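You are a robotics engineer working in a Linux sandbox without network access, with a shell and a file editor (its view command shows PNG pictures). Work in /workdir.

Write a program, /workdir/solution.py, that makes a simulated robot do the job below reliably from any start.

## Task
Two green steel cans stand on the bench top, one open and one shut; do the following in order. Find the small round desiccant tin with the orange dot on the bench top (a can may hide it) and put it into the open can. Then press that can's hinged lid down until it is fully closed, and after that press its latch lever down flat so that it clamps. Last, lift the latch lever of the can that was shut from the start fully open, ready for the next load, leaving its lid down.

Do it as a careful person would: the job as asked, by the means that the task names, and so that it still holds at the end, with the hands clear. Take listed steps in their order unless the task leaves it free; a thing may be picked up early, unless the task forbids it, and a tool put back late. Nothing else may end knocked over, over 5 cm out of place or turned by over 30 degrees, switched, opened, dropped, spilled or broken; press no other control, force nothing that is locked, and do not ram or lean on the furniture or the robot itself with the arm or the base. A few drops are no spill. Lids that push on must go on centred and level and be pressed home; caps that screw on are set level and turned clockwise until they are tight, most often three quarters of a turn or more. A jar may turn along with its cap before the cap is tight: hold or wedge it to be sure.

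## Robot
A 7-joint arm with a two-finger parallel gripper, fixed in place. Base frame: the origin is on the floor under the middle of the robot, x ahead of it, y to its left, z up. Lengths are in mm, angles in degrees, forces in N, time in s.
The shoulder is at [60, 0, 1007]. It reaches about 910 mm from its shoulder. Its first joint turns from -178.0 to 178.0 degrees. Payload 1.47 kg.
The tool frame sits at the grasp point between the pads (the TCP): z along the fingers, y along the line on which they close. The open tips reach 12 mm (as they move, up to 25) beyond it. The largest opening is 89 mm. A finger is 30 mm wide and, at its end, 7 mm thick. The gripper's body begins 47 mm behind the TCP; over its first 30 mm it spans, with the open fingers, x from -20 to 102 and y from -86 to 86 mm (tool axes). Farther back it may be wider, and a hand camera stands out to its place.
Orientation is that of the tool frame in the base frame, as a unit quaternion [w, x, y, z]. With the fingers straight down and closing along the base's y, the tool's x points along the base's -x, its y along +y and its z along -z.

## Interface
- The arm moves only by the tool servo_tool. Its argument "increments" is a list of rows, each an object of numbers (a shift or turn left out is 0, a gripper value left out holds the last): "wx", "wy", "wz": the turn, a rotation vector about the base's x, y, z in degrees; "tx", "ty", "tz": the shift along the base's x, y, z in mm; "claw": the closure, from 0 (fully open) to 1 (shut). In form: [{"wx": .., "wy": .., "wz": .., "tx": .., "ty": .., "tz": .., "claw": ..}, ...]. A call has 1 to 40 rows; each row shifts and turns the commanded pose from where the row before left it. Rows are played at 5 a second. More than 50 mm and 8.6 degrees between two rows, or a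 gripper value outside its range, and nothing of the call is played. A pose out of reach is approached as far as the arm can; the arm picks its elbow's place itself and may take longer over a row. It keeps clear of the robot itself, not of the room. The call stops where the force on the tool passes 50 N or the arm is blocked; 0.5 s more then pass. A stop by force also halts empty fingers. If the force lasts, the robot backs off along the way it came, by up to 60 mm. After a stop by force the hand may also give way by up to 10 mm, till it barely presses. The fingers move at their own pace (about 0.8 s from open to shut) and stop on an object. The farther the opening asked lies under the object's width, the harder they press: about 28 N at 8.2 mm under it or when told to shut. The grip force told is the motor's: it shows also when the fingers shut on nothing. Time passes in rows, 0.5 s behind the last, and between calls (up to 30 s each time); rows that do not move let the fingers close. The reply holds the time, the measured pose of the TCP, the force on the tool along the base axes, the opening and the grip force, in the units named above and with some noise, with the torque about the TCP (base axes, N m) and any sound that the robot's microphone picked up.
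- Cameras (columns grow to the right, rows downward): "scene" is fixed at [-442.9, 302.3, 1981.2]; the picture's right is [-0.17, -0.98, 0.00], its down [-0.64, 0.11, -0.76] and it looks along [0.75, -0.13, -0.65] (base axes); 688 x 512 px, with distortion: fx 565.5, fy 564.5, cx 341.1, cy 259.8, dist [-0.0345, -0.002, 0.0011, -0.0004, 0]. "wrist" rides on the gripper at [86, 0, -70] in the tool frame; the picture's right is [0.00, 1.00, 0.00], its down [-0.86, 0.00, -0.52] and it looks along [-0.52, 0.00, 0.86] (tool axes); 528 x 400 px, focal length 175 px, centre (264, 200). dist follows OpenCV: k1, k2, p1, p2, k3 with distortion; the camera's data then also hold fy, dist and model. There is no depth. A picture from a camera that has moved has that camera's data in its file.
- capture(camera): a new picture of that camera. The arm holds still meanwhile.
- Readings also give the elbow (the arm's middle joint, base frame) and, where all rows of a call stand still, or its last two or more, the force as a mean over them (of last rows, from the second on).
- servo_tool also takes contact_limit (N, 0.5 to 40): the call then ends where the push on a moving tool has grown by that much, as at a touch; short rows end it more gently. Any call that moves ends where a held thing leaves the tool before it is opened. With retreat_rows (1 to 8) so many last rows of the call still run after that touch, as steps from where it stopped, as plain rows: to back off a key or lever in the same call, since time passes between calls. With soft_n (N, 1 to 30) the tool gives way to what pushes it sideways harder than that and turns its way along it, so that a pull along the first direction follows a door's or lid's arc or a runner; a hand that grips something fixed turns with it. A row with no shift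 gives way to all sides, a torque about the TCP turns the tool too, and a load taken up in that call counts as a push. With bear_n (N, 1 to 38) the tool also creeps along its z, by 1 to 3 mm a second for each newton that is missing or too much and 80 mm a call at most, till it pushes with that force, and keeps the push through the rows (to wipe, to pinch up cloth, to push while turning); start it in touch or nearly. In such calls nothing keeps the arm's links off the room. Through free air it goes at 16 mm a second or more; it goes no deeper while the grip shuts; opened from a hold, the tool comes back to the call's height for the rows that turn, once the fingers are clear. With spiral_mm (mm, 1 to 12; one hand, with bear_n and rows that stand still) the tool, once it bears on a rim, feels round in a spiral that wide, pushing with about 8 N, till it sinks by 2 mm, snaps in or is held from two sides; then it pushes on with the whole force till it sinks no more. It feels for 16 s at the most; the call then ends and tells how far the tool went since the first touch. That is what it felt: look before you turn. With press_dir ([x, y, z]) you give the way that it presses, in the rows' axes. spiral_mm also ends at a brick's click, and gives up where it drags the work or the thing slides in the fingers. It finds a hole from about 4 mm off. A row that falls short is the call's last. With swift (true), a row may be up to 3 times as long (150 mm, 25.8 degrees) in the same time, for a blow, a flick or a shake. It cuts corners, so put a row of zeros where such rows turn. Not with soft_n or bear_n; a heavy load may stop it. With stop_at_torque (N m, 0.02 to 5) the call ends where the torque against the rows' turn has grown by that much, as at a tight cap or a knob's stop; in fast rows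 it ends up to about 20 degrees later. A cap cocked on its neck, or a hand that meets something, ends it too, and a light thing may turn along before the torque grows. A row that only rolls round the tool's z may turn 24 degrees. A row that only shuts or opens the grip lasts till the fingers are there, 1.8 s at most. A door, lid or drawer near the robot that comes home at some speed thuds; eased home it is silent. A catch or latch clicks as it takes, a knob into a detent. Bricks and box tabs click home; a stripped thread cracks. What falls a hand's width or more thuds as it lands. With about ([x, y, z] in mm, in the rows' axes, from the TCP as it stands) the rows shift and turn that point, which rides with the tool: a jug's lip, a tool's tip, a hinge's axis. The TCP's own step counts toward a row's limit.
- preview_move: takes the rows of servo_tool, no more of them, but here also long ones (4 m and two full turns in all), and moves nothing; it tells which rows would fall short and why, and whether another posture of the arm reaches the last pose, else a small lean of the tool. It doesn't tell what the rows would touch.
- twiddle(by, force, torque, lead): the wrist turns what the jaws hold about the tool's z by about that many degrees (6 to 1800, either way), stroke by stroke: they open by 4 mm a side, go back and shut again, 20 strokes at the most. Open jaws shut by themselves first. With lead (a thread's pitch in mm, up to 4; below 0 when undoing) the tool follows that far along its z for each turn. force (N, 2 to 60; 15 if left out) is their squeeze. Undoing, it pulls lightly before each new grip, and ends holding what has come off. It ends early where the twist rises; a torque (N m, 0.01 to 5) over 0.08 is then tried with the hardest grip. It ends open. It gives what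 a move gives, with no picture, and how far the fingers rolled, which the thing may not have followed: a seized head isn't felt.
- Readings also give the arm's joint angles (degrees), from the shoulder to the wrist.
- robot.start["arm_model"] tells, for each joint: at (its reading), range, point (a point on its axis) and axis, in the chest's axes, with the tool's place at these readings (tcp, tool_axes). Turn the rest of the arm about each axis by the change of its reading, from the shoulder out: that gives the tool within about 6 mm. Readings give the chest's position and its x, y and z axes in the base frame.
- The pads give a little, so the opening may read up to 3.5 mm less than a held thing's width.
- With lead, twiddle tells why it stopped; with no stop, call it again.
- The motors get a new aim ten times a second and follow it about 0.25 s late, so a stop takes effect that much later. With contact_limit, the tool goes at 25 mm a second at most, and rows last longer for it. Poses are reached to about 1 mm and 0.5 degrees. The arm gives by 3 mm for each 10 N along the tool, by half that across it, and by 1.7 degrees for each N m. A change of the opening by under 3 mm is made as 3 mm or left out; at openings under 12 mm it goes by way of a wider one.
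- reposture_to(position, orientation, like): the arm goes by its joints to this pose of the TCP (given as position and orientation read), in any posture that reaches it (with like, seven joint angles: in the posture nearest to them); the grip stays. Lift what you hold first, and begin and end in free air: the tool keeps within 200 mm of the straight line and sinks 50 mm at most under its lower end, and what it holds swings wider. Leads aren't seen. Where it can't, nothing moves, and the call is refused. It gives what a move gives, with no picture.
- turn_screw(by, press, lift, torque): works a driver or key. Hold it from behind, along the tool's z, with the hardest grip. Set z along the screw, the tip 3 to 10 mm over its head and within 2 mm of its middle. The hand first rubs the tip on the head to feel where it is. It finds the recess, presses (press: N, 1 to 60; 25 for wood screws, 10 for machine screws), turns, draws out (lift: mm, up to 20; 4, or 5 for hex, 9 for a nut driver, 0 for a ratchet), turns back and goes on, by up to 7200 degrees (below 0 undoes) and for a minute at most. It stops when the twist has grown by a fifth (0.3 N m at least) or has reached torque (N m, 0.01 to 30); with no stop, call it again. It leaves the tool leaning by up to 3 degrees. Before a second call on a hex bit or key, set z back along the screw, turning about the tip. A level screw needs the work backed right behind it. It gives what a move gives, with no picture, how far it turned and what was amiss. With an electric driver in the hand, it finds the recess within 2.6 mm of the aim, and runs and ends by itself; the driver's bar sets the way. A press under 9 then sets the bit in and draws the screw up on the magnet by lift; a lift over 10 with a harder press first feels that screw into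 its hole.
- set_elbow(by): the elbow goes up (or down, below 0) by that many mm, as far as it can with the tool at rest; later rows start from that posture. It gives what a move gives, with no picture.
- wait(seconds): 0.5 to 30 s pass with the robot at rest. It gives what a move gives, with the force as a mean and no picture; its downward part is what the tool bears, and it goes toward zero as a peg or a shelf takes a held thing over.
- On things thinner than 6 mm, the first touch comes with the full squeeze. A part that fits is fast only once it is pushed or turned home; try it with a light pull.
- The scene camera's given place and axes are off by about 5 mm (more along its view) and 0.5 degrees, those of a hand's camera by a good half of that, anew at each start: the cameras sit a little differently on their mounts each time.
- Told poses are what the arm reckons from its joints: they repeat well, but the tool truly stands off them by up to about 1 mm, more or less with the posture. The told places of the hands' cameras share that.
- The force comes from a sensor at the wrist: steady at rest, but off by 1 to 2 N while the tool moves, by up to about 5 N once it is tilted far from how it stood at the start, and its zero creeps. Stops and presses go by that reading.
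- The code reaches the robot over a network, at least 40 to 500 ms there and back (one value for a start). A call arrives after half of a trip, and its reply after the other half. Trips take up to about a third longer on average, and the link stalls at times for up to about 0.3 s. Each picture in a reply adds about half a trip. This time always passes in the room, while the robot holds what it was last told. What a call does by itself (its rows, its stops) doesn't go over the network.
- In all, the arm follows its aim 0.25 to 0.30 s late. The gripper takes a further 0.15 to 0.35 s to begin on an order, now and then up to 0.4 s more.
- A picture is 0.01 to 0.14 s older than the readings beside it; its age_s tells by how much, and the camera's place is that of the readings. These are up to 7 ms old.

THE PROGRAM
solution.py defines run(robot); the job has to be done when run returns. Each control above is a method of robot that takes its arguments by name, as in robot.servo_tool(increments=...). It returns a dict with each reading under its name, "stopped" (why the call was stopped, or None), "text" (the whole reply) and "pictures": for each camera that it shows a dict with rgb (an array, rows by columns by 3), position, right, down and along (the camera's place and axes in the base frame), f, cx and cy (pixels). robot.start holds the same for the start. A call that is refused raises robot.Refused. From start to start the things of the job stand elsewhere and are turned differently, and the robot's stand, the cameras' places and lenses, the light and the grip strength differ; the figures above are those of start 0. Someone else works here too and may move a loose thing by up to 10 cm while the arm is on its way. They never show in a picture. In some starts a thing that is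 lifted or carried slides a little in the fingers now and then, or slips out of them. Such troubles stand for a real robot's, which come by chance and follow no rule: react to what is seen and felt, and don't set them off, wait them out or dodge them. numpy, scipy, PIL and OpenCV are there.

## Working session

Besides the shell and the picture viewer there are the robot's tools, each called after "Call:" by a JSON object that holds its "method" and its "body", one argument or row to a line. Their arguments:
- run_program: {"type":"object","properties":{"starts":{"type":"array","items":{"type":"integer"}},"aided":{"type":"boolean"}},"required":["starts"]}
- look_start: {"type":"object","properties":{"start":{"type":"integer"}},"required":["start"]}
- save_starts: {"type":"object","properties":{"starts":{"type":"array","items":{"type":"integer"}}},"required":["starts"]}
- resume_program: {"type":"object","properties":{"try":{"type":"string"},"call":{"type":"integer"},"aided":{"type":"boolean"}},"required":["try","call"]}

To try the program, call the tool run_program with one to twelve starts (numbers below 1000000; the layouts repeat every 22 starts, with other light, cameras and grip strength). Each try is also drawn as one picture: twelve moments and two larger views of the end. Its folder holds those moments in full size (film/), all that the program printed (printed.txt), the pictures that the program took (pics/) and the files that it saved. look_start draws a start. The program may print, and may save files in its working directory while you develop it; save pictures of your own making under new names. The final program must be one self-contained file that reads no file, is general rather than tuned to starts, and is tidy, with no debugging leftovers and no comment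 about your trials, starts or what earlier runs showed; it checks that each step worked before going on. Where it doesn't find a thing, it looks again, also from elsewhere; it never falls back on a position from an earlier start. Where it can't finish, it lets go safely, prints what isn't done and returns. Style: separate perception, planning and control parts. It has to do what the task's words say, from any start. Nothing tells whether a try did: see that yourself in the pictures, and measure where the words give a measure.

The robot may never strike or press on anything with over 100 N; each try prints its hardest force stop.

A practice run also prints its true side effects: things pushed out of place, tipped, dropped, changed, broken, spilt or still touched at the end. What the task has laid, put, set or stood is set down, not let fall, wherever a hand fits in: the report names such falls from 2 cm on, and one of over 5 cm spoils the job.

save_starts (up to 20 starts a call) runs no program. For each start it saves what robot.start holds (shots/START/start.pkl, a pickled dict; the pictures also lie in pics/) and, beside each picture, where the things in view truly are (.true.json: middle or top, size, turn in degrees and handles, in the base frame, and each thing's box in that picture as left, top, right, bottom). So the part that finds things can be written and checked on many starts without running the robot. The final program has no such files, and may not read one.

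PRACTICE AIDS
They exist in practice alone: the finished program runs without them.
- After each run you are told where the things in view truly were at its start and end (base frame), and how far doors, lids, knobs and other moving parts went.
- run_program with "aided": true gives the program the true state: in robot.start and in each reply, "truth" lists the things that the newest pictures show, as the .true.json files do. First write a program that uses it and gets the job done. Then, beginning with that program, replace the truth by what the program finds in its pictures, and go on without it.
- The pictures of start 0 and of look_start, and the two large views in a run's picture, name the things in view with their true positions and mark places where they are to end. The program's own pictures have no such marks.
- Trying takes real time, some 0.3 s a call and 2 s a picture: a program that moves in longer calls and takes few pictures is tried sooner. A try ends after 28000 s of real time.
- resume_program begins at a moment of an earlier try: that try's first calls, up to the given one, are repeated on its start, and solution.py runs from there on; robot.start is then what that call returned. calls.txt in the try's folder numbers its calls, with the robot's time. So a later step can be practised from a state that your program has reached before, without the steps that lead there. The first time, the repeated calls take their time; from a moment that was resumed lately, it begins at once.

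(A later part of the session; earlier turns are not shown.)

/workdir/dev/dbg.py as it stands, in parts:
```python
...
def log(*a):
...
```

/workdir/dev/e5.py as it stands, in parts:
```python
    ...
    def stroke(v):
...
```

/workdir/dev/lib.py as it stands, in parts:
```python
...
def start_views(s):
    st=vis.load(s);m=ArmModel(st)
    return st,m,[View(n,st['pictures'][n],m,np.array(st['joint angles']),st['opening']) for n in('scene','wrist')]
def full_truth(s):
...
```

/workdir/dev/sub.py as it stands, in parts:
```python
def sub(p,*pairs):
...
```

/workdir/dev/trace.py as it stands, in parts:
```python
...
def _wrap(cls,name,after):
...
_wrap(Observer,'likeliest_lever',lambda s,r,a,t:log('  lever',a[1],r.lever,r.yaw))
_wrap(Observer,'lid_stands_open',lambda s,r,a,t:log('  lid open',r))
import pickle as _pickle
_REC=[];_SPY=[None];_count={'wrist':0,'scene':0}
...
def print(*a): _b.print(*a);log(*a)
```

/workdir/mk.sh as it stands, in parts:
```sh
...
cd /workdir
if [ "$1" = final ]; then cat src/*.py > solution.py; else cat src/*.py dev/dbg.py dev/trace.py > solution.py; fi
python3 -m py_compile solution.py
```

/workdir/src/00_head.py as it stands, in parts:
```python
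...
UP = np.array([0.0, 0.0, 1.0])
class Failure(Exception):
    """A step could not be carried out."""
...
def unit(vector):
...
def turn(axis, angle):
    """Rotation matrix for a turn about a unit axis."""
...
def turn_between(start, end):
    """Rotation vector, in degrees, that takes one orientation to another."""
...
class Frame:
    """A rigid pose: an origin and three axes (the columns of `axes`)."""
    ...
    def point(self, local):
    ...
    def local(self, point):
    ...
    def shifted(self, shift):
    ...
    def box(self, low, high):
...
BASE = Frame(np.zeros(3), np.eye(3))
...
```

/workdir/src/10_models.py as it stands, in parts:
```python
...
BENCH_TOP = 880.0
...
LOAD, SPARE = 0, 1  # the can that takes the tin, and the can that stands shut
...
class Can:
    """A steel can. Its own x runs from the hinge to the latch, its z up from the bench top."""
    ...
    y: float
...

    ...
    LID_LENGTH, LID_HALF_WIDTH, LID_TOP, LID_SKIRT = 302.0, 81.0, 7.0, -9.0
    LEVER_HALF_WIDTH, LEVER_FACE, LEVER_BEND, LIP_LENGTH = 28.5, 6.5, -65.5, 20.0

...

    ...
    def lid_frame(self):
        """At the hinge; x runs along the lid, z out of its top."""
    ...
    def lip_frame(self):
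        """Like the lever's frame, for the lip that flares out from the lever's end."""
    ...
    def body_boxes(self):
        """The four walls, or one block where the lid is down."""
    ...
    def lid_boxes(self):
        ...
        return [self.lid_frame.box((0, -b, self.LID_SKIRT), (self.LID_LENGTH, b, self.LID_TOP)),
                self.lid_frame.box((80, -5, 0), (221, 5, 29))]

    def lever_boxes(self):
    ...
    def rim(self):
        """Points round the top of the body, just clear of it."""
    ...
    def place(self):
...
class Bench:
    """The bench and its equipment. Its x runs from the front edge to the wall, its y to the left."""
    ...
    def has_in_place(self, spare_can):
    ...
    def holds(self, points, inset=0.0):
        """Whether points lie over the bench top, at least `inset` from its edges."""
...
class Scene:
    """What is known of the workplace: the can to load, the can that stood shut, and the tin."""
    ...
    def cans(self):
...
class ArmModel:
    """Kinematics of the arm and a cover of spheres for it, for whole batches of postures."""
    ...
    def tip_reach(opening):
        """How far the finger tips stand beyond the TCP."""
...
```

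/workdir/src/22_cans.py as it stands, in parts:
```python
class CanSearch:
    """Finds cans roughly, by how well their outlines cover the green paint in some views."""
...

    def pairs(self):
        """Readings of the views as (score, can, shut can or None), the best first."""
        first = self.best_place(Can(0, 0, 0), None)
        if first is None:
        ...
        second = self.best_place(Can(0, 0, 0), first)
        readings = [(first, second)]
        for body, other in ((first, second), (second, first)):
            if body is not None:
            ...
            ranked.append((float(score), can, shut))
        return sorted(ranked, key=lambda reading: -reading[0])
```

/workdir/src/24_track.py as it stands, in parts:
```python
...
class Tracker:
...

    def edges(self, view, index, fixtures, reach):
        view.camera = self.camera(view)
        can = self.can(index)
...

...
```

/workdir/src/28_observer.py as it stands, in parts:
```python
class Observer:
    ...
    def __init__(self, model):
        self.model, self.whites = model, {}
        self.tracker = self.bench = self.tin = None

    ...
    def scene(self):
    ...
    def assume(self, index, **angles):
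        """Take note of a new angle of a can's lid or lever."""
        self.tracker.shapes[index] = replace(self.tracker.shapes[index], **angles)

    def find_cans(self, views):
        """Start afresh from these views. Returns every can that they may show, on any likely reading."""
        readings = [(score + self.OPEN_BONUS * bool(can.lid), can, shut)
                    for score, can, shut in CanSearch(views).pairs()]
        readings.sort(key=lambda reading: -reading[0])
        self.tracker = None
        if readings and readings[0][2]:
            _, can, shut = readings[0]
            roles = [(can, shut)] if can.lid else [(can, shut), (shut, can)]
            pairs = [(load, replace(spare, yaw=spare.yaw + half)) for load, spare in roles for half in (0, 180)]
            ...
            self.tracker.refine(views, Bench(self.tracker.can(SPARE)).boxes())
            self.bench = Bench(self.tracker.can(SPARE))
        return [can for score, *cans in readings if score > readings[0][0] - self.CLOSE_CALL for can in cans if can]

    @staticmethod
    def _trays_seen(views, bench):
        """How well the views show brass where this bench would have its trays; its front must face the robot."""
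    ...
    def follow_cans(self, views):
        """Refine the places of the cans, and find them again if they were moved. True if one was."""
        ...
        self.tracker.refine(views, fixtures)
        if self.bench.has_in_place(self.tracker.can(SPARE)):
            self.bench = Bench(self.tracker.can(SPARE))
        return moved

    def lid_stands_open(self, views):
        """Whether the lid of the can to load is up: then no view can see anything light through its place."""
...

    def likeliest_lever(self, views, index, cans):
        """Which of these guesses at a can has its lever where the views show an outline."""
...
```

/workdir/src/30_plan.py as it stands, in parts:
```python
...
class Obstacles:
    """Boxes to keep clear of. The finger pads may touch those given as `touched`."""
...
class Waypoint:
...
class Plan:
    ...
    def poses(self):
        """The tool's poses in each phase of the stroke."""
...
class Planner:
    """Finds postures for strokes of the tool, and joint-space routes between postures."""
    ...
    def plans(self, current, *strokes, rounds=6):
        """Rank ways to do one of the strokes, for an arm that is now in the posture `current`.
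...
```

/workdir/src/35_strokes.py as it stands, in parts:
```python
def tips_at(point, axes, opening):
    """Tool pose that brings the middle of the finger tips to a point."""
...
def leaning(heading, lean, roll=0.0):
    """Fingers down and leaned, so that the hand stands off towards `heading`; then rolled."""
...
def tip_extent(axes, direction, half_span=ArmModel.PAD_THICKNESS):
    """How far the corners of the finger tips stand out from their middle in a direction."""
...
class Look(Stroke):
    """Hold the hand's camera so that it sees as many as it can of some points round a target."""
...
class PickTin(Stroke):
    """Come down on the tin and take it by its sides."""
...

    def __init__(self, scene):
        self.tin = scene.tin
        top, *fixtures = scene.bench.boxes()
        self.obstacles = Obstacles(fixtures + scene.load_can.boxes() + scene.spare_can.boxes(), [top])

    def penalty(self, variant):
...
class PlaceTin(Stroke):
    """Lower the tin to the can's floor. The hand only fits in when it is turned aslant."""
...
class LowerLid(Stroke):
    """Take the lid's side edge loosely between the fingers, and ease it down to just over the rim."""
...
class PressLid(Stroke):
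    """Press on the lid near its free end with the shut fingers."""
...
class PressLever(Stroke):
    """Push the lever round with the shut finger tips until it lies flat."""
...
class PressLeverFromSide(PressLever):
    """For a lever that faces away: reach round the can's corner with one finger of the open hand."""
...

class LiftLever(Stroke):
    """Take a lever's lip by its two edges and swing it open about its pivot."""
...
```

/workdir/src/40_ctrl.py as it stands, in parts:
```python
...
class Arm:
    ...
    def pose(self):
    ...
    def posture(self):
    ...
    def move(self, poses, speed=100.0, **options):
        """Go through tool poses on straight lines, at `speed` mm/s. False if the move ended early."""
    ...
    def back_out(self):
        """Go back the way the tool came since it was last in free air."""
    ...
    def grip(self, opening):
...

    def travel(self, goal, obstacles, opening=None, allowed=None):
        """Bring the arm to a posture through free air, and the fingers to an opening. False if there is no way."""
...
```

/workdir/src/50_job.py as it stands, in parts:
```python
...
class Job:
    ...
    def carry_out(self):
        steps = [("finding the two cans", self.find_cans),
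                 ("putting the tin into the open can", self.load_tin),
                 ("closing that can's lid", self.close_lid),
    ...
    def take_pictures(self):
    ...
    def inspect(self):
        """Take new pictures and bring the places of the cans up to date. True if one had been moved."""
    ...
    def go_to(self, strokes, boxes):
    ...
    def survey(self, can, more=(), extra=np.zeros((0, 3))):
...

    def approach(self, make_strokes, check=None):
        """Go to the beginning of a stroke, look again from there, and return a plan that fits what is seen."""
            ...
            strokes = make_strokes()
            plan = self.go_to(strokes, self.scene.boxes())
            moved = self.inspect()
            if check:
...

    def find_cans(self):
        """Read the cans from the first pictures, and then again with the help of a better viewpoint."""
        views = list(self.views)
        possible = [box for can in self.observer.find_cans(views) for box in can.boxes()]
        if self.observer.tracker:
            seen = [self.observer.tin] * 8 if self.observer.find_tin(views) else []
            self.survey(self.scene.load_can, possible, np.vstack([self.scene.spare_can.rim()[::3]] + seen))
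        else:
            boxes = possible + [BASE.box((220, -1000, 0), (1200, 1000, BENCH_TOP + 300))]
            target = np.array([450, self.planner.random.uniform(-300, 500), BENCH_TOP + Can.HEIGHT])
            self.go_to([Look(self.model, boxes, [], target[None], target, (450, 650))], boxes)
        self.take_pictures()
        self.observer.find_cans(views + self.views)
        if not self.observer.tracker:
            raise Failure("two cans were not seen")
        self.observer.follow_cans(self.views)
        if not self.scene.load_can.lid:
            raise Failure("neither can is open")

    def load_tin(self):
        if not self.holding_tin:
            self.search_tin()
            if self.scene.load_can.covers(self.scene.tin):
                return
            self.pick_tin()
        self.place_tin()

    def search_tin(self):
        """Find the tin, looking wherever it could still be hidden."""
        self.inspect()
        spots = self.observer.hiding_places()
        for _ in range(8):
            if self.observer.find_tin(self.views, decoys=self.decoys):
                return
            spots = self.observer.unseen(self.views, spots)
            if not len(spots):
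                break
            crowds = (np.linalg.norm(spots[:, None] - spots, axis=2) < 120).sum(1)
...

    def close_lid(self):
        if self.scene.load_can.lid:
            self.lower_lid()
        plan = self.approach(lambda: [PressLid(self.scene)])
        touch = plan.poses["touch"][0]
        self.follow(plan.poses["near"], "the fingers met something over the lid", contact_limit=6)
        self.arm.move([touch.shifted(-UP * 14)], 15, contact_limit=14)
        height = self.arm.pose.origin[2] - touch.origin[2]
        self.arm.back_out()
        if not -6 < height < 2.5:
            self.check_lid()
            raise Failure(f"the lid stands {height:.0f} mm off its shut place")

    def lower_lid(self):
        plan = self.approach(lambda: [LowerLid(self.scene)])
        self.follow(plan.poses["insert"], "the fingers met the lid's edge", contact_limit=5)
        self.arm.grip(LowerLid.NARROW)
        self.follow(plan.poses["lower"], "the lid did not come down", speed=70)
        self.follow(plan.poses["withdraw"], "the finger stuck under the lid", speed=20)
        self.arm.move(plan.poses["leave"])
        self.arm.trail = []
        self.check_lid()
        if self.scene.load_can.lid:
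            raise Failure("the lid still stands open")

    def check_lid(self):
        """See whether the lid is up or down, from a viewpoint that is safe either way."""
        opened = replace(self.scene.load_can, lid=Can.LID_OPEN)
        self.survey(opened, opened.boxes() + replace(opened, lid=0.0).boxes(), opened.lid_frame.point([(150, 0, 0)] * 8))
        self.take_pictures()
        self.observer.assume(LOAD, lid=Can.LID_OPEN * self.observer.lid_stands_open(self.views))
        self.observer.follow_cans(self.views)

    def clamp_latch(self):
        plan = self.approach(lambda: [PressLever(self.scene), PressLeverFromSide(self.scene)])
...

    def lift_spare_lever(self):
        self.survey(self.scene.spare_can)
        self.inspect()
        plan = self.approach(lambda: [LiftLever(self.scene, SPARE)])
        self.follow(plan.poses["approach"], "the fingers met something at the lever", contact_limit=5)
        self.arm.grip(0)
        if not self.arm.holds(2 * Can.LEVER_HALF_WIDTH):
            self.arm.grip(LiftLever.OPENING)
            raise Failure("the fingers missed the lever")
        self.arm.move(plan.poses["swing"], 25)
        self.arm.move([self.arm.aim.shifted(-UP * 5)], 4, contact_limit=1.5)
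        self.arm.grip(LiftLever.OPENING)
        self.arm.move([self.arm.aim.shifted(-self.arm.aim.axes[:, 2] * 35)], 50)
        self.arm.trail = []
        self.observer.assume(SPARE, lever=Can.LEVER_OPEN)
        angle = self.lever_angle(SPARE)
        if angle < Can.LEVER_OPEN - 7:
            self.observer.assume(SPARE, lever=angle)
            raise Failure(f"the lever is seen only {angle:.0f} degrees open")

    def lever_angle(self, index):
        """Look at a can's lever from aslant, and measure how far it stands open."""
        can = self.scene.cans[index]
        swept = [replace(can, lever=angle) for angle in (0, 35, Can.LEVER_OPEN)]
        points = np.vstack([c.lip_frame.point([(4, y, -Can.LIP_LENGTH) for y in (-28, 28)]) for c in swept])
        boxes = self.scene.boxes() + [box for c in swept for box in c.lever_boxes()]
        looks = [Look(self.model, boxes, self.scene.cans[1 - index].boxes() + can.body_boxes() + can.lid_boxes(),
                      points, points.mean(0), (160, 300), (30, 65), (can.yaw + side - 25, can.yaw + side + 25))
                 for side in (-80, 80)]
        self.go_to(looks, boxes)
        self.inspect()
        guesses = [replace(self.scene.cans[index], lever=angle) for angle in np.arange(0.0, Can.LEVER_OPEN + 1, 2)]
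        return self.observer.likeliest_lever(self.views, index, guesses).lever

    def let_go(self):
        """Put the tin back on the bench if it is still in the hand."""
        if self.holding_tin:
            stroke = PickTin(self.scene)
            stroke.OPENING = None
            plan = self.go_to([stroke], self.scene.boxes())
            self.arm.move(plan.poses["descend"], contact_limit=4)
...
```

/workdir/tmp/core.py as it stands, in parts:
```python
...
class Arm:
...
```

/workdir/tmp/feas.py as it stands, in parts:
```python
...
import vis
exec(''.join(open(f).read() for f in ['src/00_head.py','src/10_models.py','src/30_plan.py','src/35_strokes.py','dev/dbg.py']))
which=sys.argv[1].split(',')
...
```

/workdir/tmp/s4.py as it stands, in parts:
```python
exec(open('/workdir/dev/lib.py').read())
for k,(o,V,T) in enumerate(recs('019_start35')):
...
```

View /workdir/tmp/a.png

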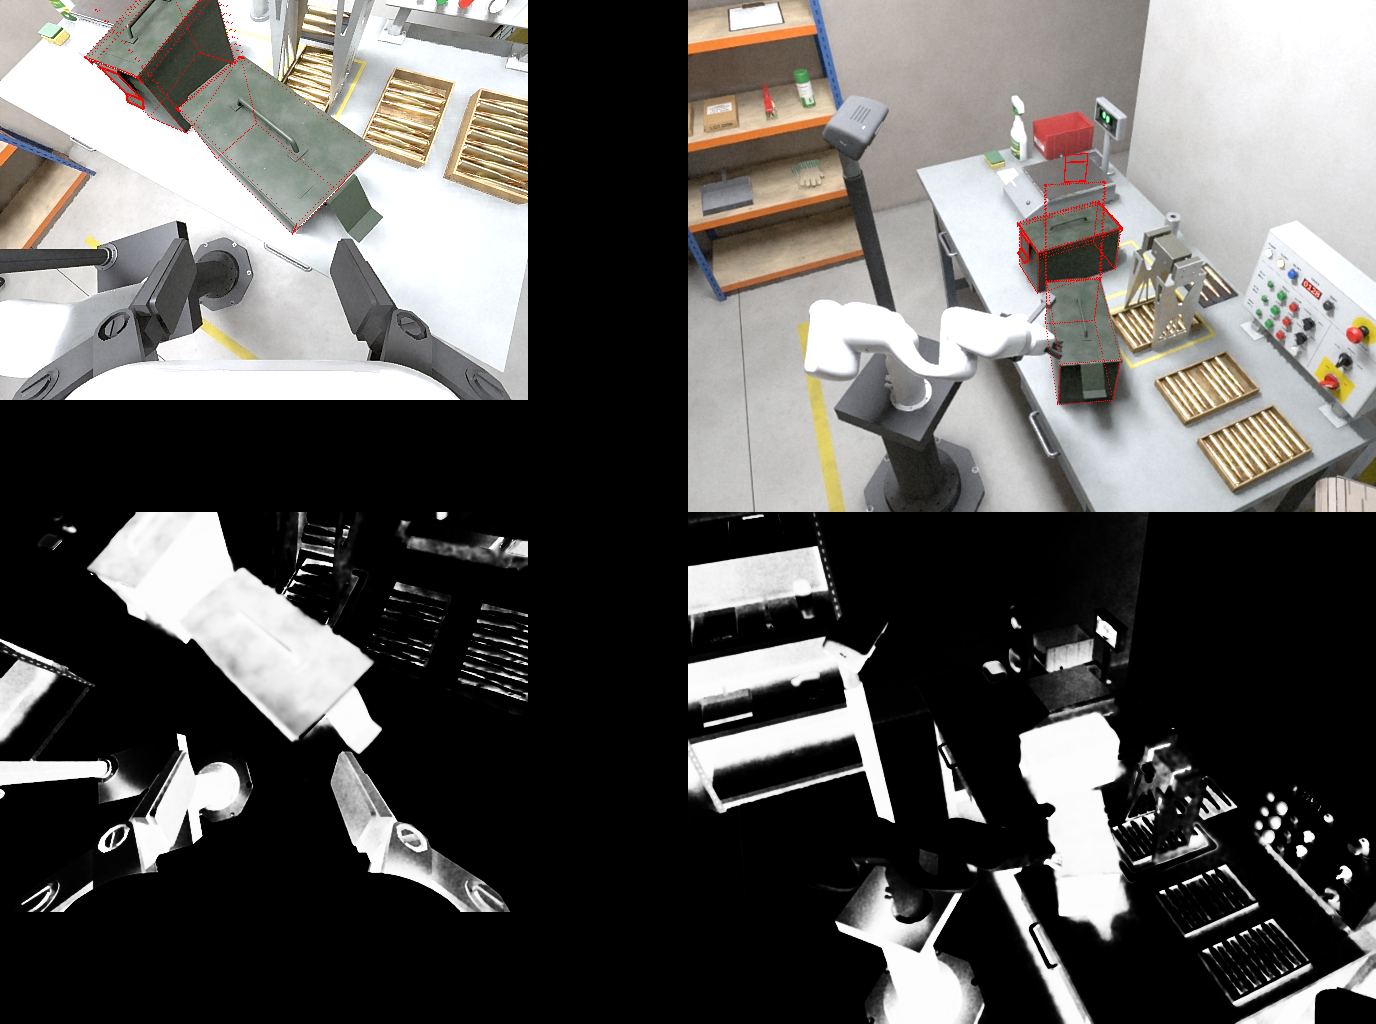

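```bash
cd /workdir && cat > tmp/e1.py <<'EOF'
exec(open('/workdir/dev/sub.py').read())
import re
s=open('src/28_observer.py').read()
a=s.index('    def lid_stands_open');b=s.index('    def likeliest_lever')
open('src/28_observer.py','w').write(s[:a]+s[b:])
sub('src/28_observer.py',
('''        self.model, self.whites = model, {}
''','''        self.model, self.whites, self.readings = model, {}, []
'''),
('''    def find_cans(self, views):
        """Start afresh from these views. Returns every can that they may show, on any likely reading."""
        readings = [(score + self.OPEN_BONUS * bool(can.lid), can, shut)
                    for score, can, shut in CanSearch(views).pairs()]
        readings.sort(key=lambda reading: -reading[0])
        self.tracker = None
        if readings and readings[0][2]:
            _, can, shut = readings[0]
''','''    def turn_round(self, index):
        """Take note that a shut can has its latch at the other end."""
        self.tracker.state[self.tracker.CANS[index]] += [0, 0, 180]

    def find_cans(self, views):
        """Start afresh from these views. Returns every can that they may show, on any likely reading."""
        earlier = [self.scene.cans] if self.tracker else []
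        readings = [(score + self.OPEN_BONUS * bool(can.lid), can, shut)
                    for score, can, shut in CanSearch(views).pairs(earlier)]
        readings.sort(key=lambda reading: -reading[0])
        self.tracker = None
        if readings and readings[0][2]:
            _, can, shut = readings[0]
'''),
('''self.model, self.whites, self.readings = model, {}, []''','''self.model, self.whites = model, {}'''),
('''        if self.bench.has_in_place(self.tracker.can(SPARE)):
            self.bench = Bench(self.tracker.can(SPARE))
''','''        bench = Bench(self.tracker.can(SPARE))
        if (self.bench.has_in_place(self.tracker.can(SPARE))
                or self._trays_seen(views, bench) > self._trays_seen(views, self.bench) + 15):
            self.bench = bench
'''))
sub('src/22_cans.py',
('''    def pairs(self):
        """Readings of the views as (score, can, shut can or None), the best first."""
''','''    def pairs(self, earlier):
        """Readings of the views as (score, can, shut can or None); the `earlier` pairs compete as well."""
'''),
('''        readings = [(first, second)]
''','''        readings = [(first, second)] + earlier
'''),
('''        return sorted(ranked, key=lambda reading: -reading[0])
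''','''        return ranked
'''))
sub('src/24_track.py',
('''    def edges(self, view, index, fixtures, reach):
''','''    def loosen(self, index):
        """Allow for a can having been nudged."""
        part = self.CANS[index]
        self.covariance[part, part] += np.diag((4 * self.DRIFT) ** 2)

    def edges(self, view, index, fixtures, reach):
'''))
sub('src/10_models.py',
('''                self.lid_frame.box((80, -5, 0), (221, 5, 29))]
''','''                self.lid_frame.box((80, -self.HANDLE_RADIUS, 0),
                                   (221, self.HANDLE_RADIUS, self.HANDLE_HEIGHT + self.HANDLE_RADIUS))]
'''),
('''    LEVER_HALF_WIDTH, LEVER_FACE,''','''    HANDLE_HEIGHT, HANDLE_RADIUS = 24.0, 5.0
    LEVER_HALF_WIDTH, LEVER_FACE,'''))
s=open('src/35_strokes.py').read()
a=s.index('class LiftLever')
s=s[:a]+'''class Swing(Stroke):
    """Pinch a hinged part of a can and swing it about its pivot.

    A variant's `slip` is the share of the part's turn that the hand does not follow.
    """
    WIDTH = None

    def __init__(self, frames, obstacles):
        """For each stage of the swing: the part's frame, at its pivot, and what the arm must keep clear of."""
        self.frames, self.obstacles = frames, obstacles

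    def grasp(self, variant):
        raise NotImplementedError

    def phases(self, variant):
        def back(pose, distance, obstacles):
            return Waypoint(pose.shifted(-pose.axes[:, 2] * distance), obstacles, self.OPENING)

        grasp, first = self.grasp(variant), self.frames[0]
        yield "hover", [back(grasp, 50, self.obstacles[0])]
        yield "approach", [back(grasp, distance, self.obstacles[0]) for distance in (25, 0)]
        pinch = np.array([0, 0, ArmModel.tip_reach(self.WIDTH) - 10])
        held, swung = first.local(grasp.point(pinch)), []
        for frame in self.frames[1:]:
            axes = turn(turn_between(first.axes, frame.axes), 1 - variant.slip) @ grasp.axes
            swung.append(Frame(frame.point(held) - axes @ pinch, axes))
        yield "swing", [Waypoint(pose, near, self.WIDTH) for pose, near in zip(swung, self.obstacles[1:])]
        yield "leave", [back(swung[-1], distance, self.obstacles[-1]) for distance in (0, 35)]


class LiftLever(Swing):
    """Take a lever's lip by its two edges and swing it open."""
    RANGES = dict(lean=(0, 90), roll=[0, 180], slip=(0, 1))
    DRAWS, LEAST_ROOM, AMPLE_ROOM = 200, 1.0, 15.0
    OPENING, WIDTH, WALL_GAP = 80.0, 2 * Can.LEVER_HALF_WIDTH, 5.0

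    def __init__(self, scene, index):
        self.can = can = scene.cans[index]
        stages = [replace(can, lever=angle) for angle in np.linspace(can.lever, Can.LEVER_OPEN + 2, 9)]
        fixed = scene.bench.boxes() + scene.cans[1 - index].boxes()
        super().__init__([stage.lever_frame for stage in stages], [Obstacles(fixed, stage.boxes()) for stage in stages])

    def penalty(self, variant):
        return abs(variant.lean - 60) / 6 + 30 * variant.slip

    def grasp(self, variant):
        can = self.can
        axes, outward = leaning(can.yaw, variant.lean - can.lever, variant.roll), can.frame.axes[:, 0]
        tips = can.lip_frame.point([0, 0, -Can.LIP_LENGTH / 2]) + axes[:, 2] * 12
        room = can.frame.local(tips)[0] - tip_extent(axes, outward) - Can.HALF_LENGTH
        return tips_at(tips + outward * max(self.WALL_GAP - room, 0), axes, self.WIDTH)


class RaiseLid(Swing):
    """Take the unlatched lid by its handle and swing it open."""
    RANGES = dict(lean=(-25, 35), roll=[0, 180], radius=(125, 180), slip=(0, 0))
    OPENING, WIDTH = 45.0, 2 * Can.HANDLE_RADIUS

    def __init__(self, scene):
        self.can = can = scene.load_can
        stages = [replace(can, lid=angle) for angle in np.linspace(0, Can.LID_OPEN - 1, 12)]
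        fixed = scene.bench.boxes() + scene.spare_can.boxes()
        super().__init__([stage.lid_frame for stage in stages], [Obstacles(fixed, stage.boxes()) for stage in stages])

    def penalty(self, variant):
        return abs(variant.lean) / 3 + (180 - variant.radius) / 10

    def grasp(self, variant):
        axes = leaning(self.can.yaw, variant.lean, variant.roll)
        tips = self.can.lid_frame.point([variant.radius, 0, Can.LID_TOP + 2 + tip_extent(axes, UP)])
        return tips_at(tips, axes, self.WIDTH)


'''
open('src/35_strokes.py','w').write(s)
sub('src/35_strokes.py',
('''    def __init__(self, scene):
        self.can = can = scene.load_can
        top, handle = can.lid_boxes()
        others = scene.bench.boxes() + scene.spare_can.boxes() + can.lever_boxes() + [handle]
''','''    def __init__(self, scene, more):
        """The arm also keeps clear of the boxes in `more`."""
        self.can = can = scene.load_can
        top, handle = can.lid_boxes()
        others = scene.bench.boxes() + scene.spare_can.boxes() + can.lever_boxes() + [handle] + more
'''))
sub('src/40_ctrl.py',
('''    def travel(self,''','''    def unload(self):
        """Sink by small steps until what the hand had lifted a little comes to rest."""
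        load = self.reading["ft_force"][2]
        for _ in range(5):
            self.move([self.aim.shifted(-UP * 0.8)])
            if self.reading["ft_force"][2] > load + 0.8:
                return

    def travel(self,'''))
s=open('src/50_job.py').read()
a=s.index('    def find_cans(self)');b=s.index('    def load_tin')
s=s[:a]+'''    def find_cans(self):
        """Read the cans from the first pictures, and then again after a closer look at each."""
        views = list(self.views)
        possible = self.observer.find_cans(views)
        for index in (LOAD, SPARE):
            boxes = [box for can in possible for box in can.boxes()]
            if self.observer.tracker:
                self.survey(self.scene.cans[index], boxes, self.scene.cans[1 - index].rim()[::3])
            else:
                boxes.append(BASE.box((220, -1000, 0), (1200, 1000, BENCH_TOP + 300)))
                target = np.array([450, self.planner.random.uniform(-300, 500), BENCH_TOP + Can.HEIGHT])
                self.go_to([Look(self.model, boxes, [], target[None], target, (450, 650))], boxes)
            self.take_pictures()
            views += self.views
            possible = self.observer.find_cans(views)
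        if not self.observer.tracker:
            raise Failure("two cans were not seen")
        self.observer.follow_cans(self.views)
        can = self.scene.load_can
        if not can.lid and self.observer.likeliest_lever(views, LOAD, [can, replace(can, yaw=can.yaw + 180)]) != can:
            self.observer.turn_round(LOAD)

    def open_load_can(self):
        """Where both cans stand shut, the one that is not in the spare can's place has to be opened first."""
        if not self.scene.load_can.lever:
            try:
                self.swing(lambda: [LiftLever(self.scene, LOAD)], "lever")
            except Failure:
                self.observer.turn_round(LOAD)
                raise
            self.observer.assume(LOAD, lever=Can.LEVER_OPEN)
        if not self.scene.load_can.lid:
            self.swing(lambda: [RaiseLid(self.scene)], "lid's handle")
            self.observer.assume(LOAD, lid=Can.LID_OPEN)
            self.survey(self.scene.load_can)

'''+s[b:]
a=s.index('    def close_lid(self)');b=s.index('    def clamp_latch')
s=s[:a]+'''    def close_lid(self):
        """Until the fingers have felt the lid in its shut place, the arm also keeps clear of its open place."""
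        opened = replace(self.scene.load_can, lid=Can.LID_OPEN)
        standing = opened.lid_boxes() + opened.lever_boxes()
        if self.scene.load_can.lid:
            self.lower_lid()
        self.survey(self.scene.load_can, standing)
        self.inspect()
        plan = self.approach(lambda: [PressLid(self.scene, standing)], more=standing)
        touch = plan.poses["touch"][0]
        self.follow(plan.poses["near"], "the fingers met something over the lid", contact_limit=6)
        self.arm.move([touch.shifted(-UP * 14)], 15, contact_limit=14)
        height = self.arm.pose.origin[2] - touch.origin[2]
        self.arm.back_out()
        if height < -8:
            self.observer.assume(LOAD, lid=Can.LID_OPEN)
            raise Failure("the lid still stands open")
        if height > 2.5:
            raise Failure(f"the lid stands {height:.0f} mm over its shut place")

    def lower_lid(self):
        plan = self.approach(lambda: [LowerLid(self.scene)])
        self.follow(plan.poses["insert"], "the fingers met the lid's edge", contact_limit=5)
        self.arm.grip(LowerLid.NARROW)
        self.follow(plan.poses["lower"], "the lid did not come down", speed=70)
        self.follow(plan.poses["withdraw"], "the finger stuck under the lid", speed=20)
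        self.arm.move(plan.poses["leave"])
        self.arm.trail = []
        self.observer.assume(LOAD, lid=0.0)

'''+s[b:]
a=s.index('    def lift_spare_lever(self)');b=s.index('    def let_go')
s=s[:a]+'''    def lift_spare_lever(self):
        self.survey(self.scene.spare_can)
        self.inspect()
        self.swing(lambda: [LiftLever(self.scene, SPARE)], "lever")
        self.observer.assume(SPARE, lever=Can.LEVER_OPEN)
        angle = self.spare_lever_angle()
        if angle < Can.LEVER_OPEN - 5:
            self.observer.assume(SPARE, lever=angle)
            raise Failure(f"the lever is seen only {angle:.0f} degrees open")

    def swing(self, make_strokes, part):
        """Pinch a hinged part, swing it open and let go of it."""
        plan = self.approach(make_strokes)
        self.follow(plan.poses["approach"], f"the fingers met something at the {part}", contact_limit=5)
        self.arm.grip(0)
        if not self.arm.holds(plan.stroke.WIDTH):
            self.arm.grip(plan.stroke.OPENING)
            raise Failure(f"the fingers missed the {part}")
        self.arm.move(plan.poses["swing"], 25, contact_limit=15)
        done = np.linalg.norm(self.arm.pose.origin - plan.poses["swing"][-1].origin) < 8
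        if not (done and self.arm.holds(plan.stroke.WIDTH)):
            self.arm.move(self.arm.trail[::-1][:1])
            self.arm.grip(plan.stroke.OPENING)
            raise Failure(f"the {part} did not swing open")
        self.arm.unload()
        self.arm.grip(plan.stroke.OPENING)
        self.arm.move(plan.poses["leave"][1:], 50)
        self.arm.trail = []

    def spare_lever_angle(self):
        """Look at the spare can's lever from aslant, and measure how far it stands open."""
        can = self.scene.spare_can
        swept = [replace(can, lever=angle) for angle in (0, 35, Can.LEVER_OPEN)]
        points = np.vstack([c.lip_frame.point([(4, y, -Can.LIP_LENGTH) for y in (-28, 28)]) for c in swept])
        boxes = self.scene.boxes() + [box for c in swept for box in c.lever_boxes()]
        screens = self.scene.load_can.boxes() + can.body_boxes() + can.lid_boxes()
        self.go_to([Look(self.model, boxes, screens, points, points.mean(0), (160, 300), (30, 65),
                         (can.yaw + side - 25, can.yaw + side + 25)) for side in (-80, 80)], boxes)
        self.inspect()
        guesses = [replace(self.scene.spare_can, lever=angle) for angle in np.arange(0.0, Can.LEVER_OPEN + 1, 2)]
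        return self.observer.likeliest_lever(self.views, SPARE, guesses).lever

'''+s[b:]
open('src/50_job.py','w').write(s)
sub('src/50_job.py',
('''                 ("putting the tin''','''                 ("making sure that a can is open", self.open_load_can),
                 ("putting the tin'''),
('''    def approach(self, make_strokes, check=None):''','''    def approach(self, make_strokes, check=None, more=()):'''),
('''self.go_to(strokes, self.scene.boxes())
            moved''','''self.go_to(strokes, self.scene.boxes() + list(more))
            moved'''))
sub('src/28_observer.py',
('''        """Take note of a new angle of a can's lid or lever."""
        self.tracker.shapes[index] = replace(self.tracker.shapes[index], **angles)
''','''        """Take note of a new angle of a can's lid or lever; the hand may have nudged the can meanwhile."""
        self.tracker.shapes[index] = replace(self.tracker.shapes[index], **angles)
        self.tracker.loosen(index)
'''))
sub('dev/trace.py',('''_wrap(Observer,'lid_stands_open',lambda s,r,a,t:log('  lid open',r))
''',''))
EOF
python3 tmp/e1.py && ./mk.sh && cat > tmp/feas3.py <<'EOF'
exec(open('/workdir/dev/lib.py').read())
st=vis.load(3);m=ArmModel(st);pl=Planner(m);q=np.array(st['joint angles'])
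spare=Can(670,200,180);u=unit([156,-263,0]);c=np.array([397,-155,0])+150.5*u;load=Can(c[0],c[1],np.degrees(np.arctan2(u[1],u[0])));print(load)
B=Bench(spare);tin=np.array([551,-624,894.])
def go(*s):
    t=time.time();P=pl.plans(q,*s);p=P[0] if P else None
    print(type(s[0]).__name__,len(P),'%.1fs'%(time.time()-t),p and (type(p.stroke).__name__,{k:round(float(v),2) for k,v in vars(p.variant).items()},round(p.room,1),p.posture.round()))
S=lambda **k:Scene(B,replace(load,**k),spare,tin)
go(LiftLever(S(),0));go(RaiseLid(S(lever=70)));go(PickTin(S(lid=103,lever=70)));go(PlaceTin(S(lid=103,lever=70),UP));go(LowerLid(S(lid=103,lever=70)))
o=replace(load,lid=103,lever=70);go(PressLid(S(lever=70),o.lid_boxes()+o.lever_boxes()));go(PressLever(S(lever=70)),PressLeverFromSide(S(lever=70)));go(LiftLever(S(),1))
EOF
python3 tmp/feas3.py
```

```text
Can(x=np.float64(473.77921738348346), y=np.float64(-284.44188571702665), yaw=np.float64(-59.32545134014614), lid=0.0, lever=0.0)
LiftLever 0 0.5s None
RaiseLid 305 0.8s ('RaiseLid', {'lean': 6.83, 'roll': 0.0, 'radius': 173.72, 'slip': 0.0}, 11.5, array([ 105.,  -40., -102.,   54.,  -37.,  116., -136.]))
PickTin 157 0.2s ('PickTin', {'heading': -28.58, 'lean': -25.57}, 18.6, array([-55.,  46.,  -2.,  58.,  15.,  54., 146.]))
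PlaceTin 277 0.4s ('PlaceTin', {'along': 1.57, 'end': 0.0, 'side': -1.0, 'slant': 29.37, 'pitch': -0.52}, 9.0, array([ 85., -45., -76.,  78., -47., 108., -95.]))
LowerLid 311 1.1s ('LowerLid', {'side': -1.0, 'camera': 1.0, 'radius': 276.0, 'first': -0.04, 'last': 7.53, 'tilt': 4.18}, 13.5, array([-105.,  -34.,   -3.,  128.,   86.,  134.,   73.]))
PressLid 221 0.1s ('PressLid', {'heading': -59.63, 'lean': -5.49}, 18.9, array([ 110.,  -43., -103.,   48.,  -50.,  108., -141.]))
PressLever 52 0.6s ('PressLever', {'swing': -82.47, 'lean': 49.58, 'roll': 111.24, 'rock': 26.83, 'radius': 48.0, 'across': 0.0}, 6.1, array([-63.,  31.,  10.,  67.,  47.,  69.,  -7.]))
LiftLever 450 0.9s ('LiftLever', {'lean': 59.39, 'roll': 180.0, 'slip': 0.0}, 18.1, array([ 85., -42., -39., 154., -97.,  58., -77.]))
```

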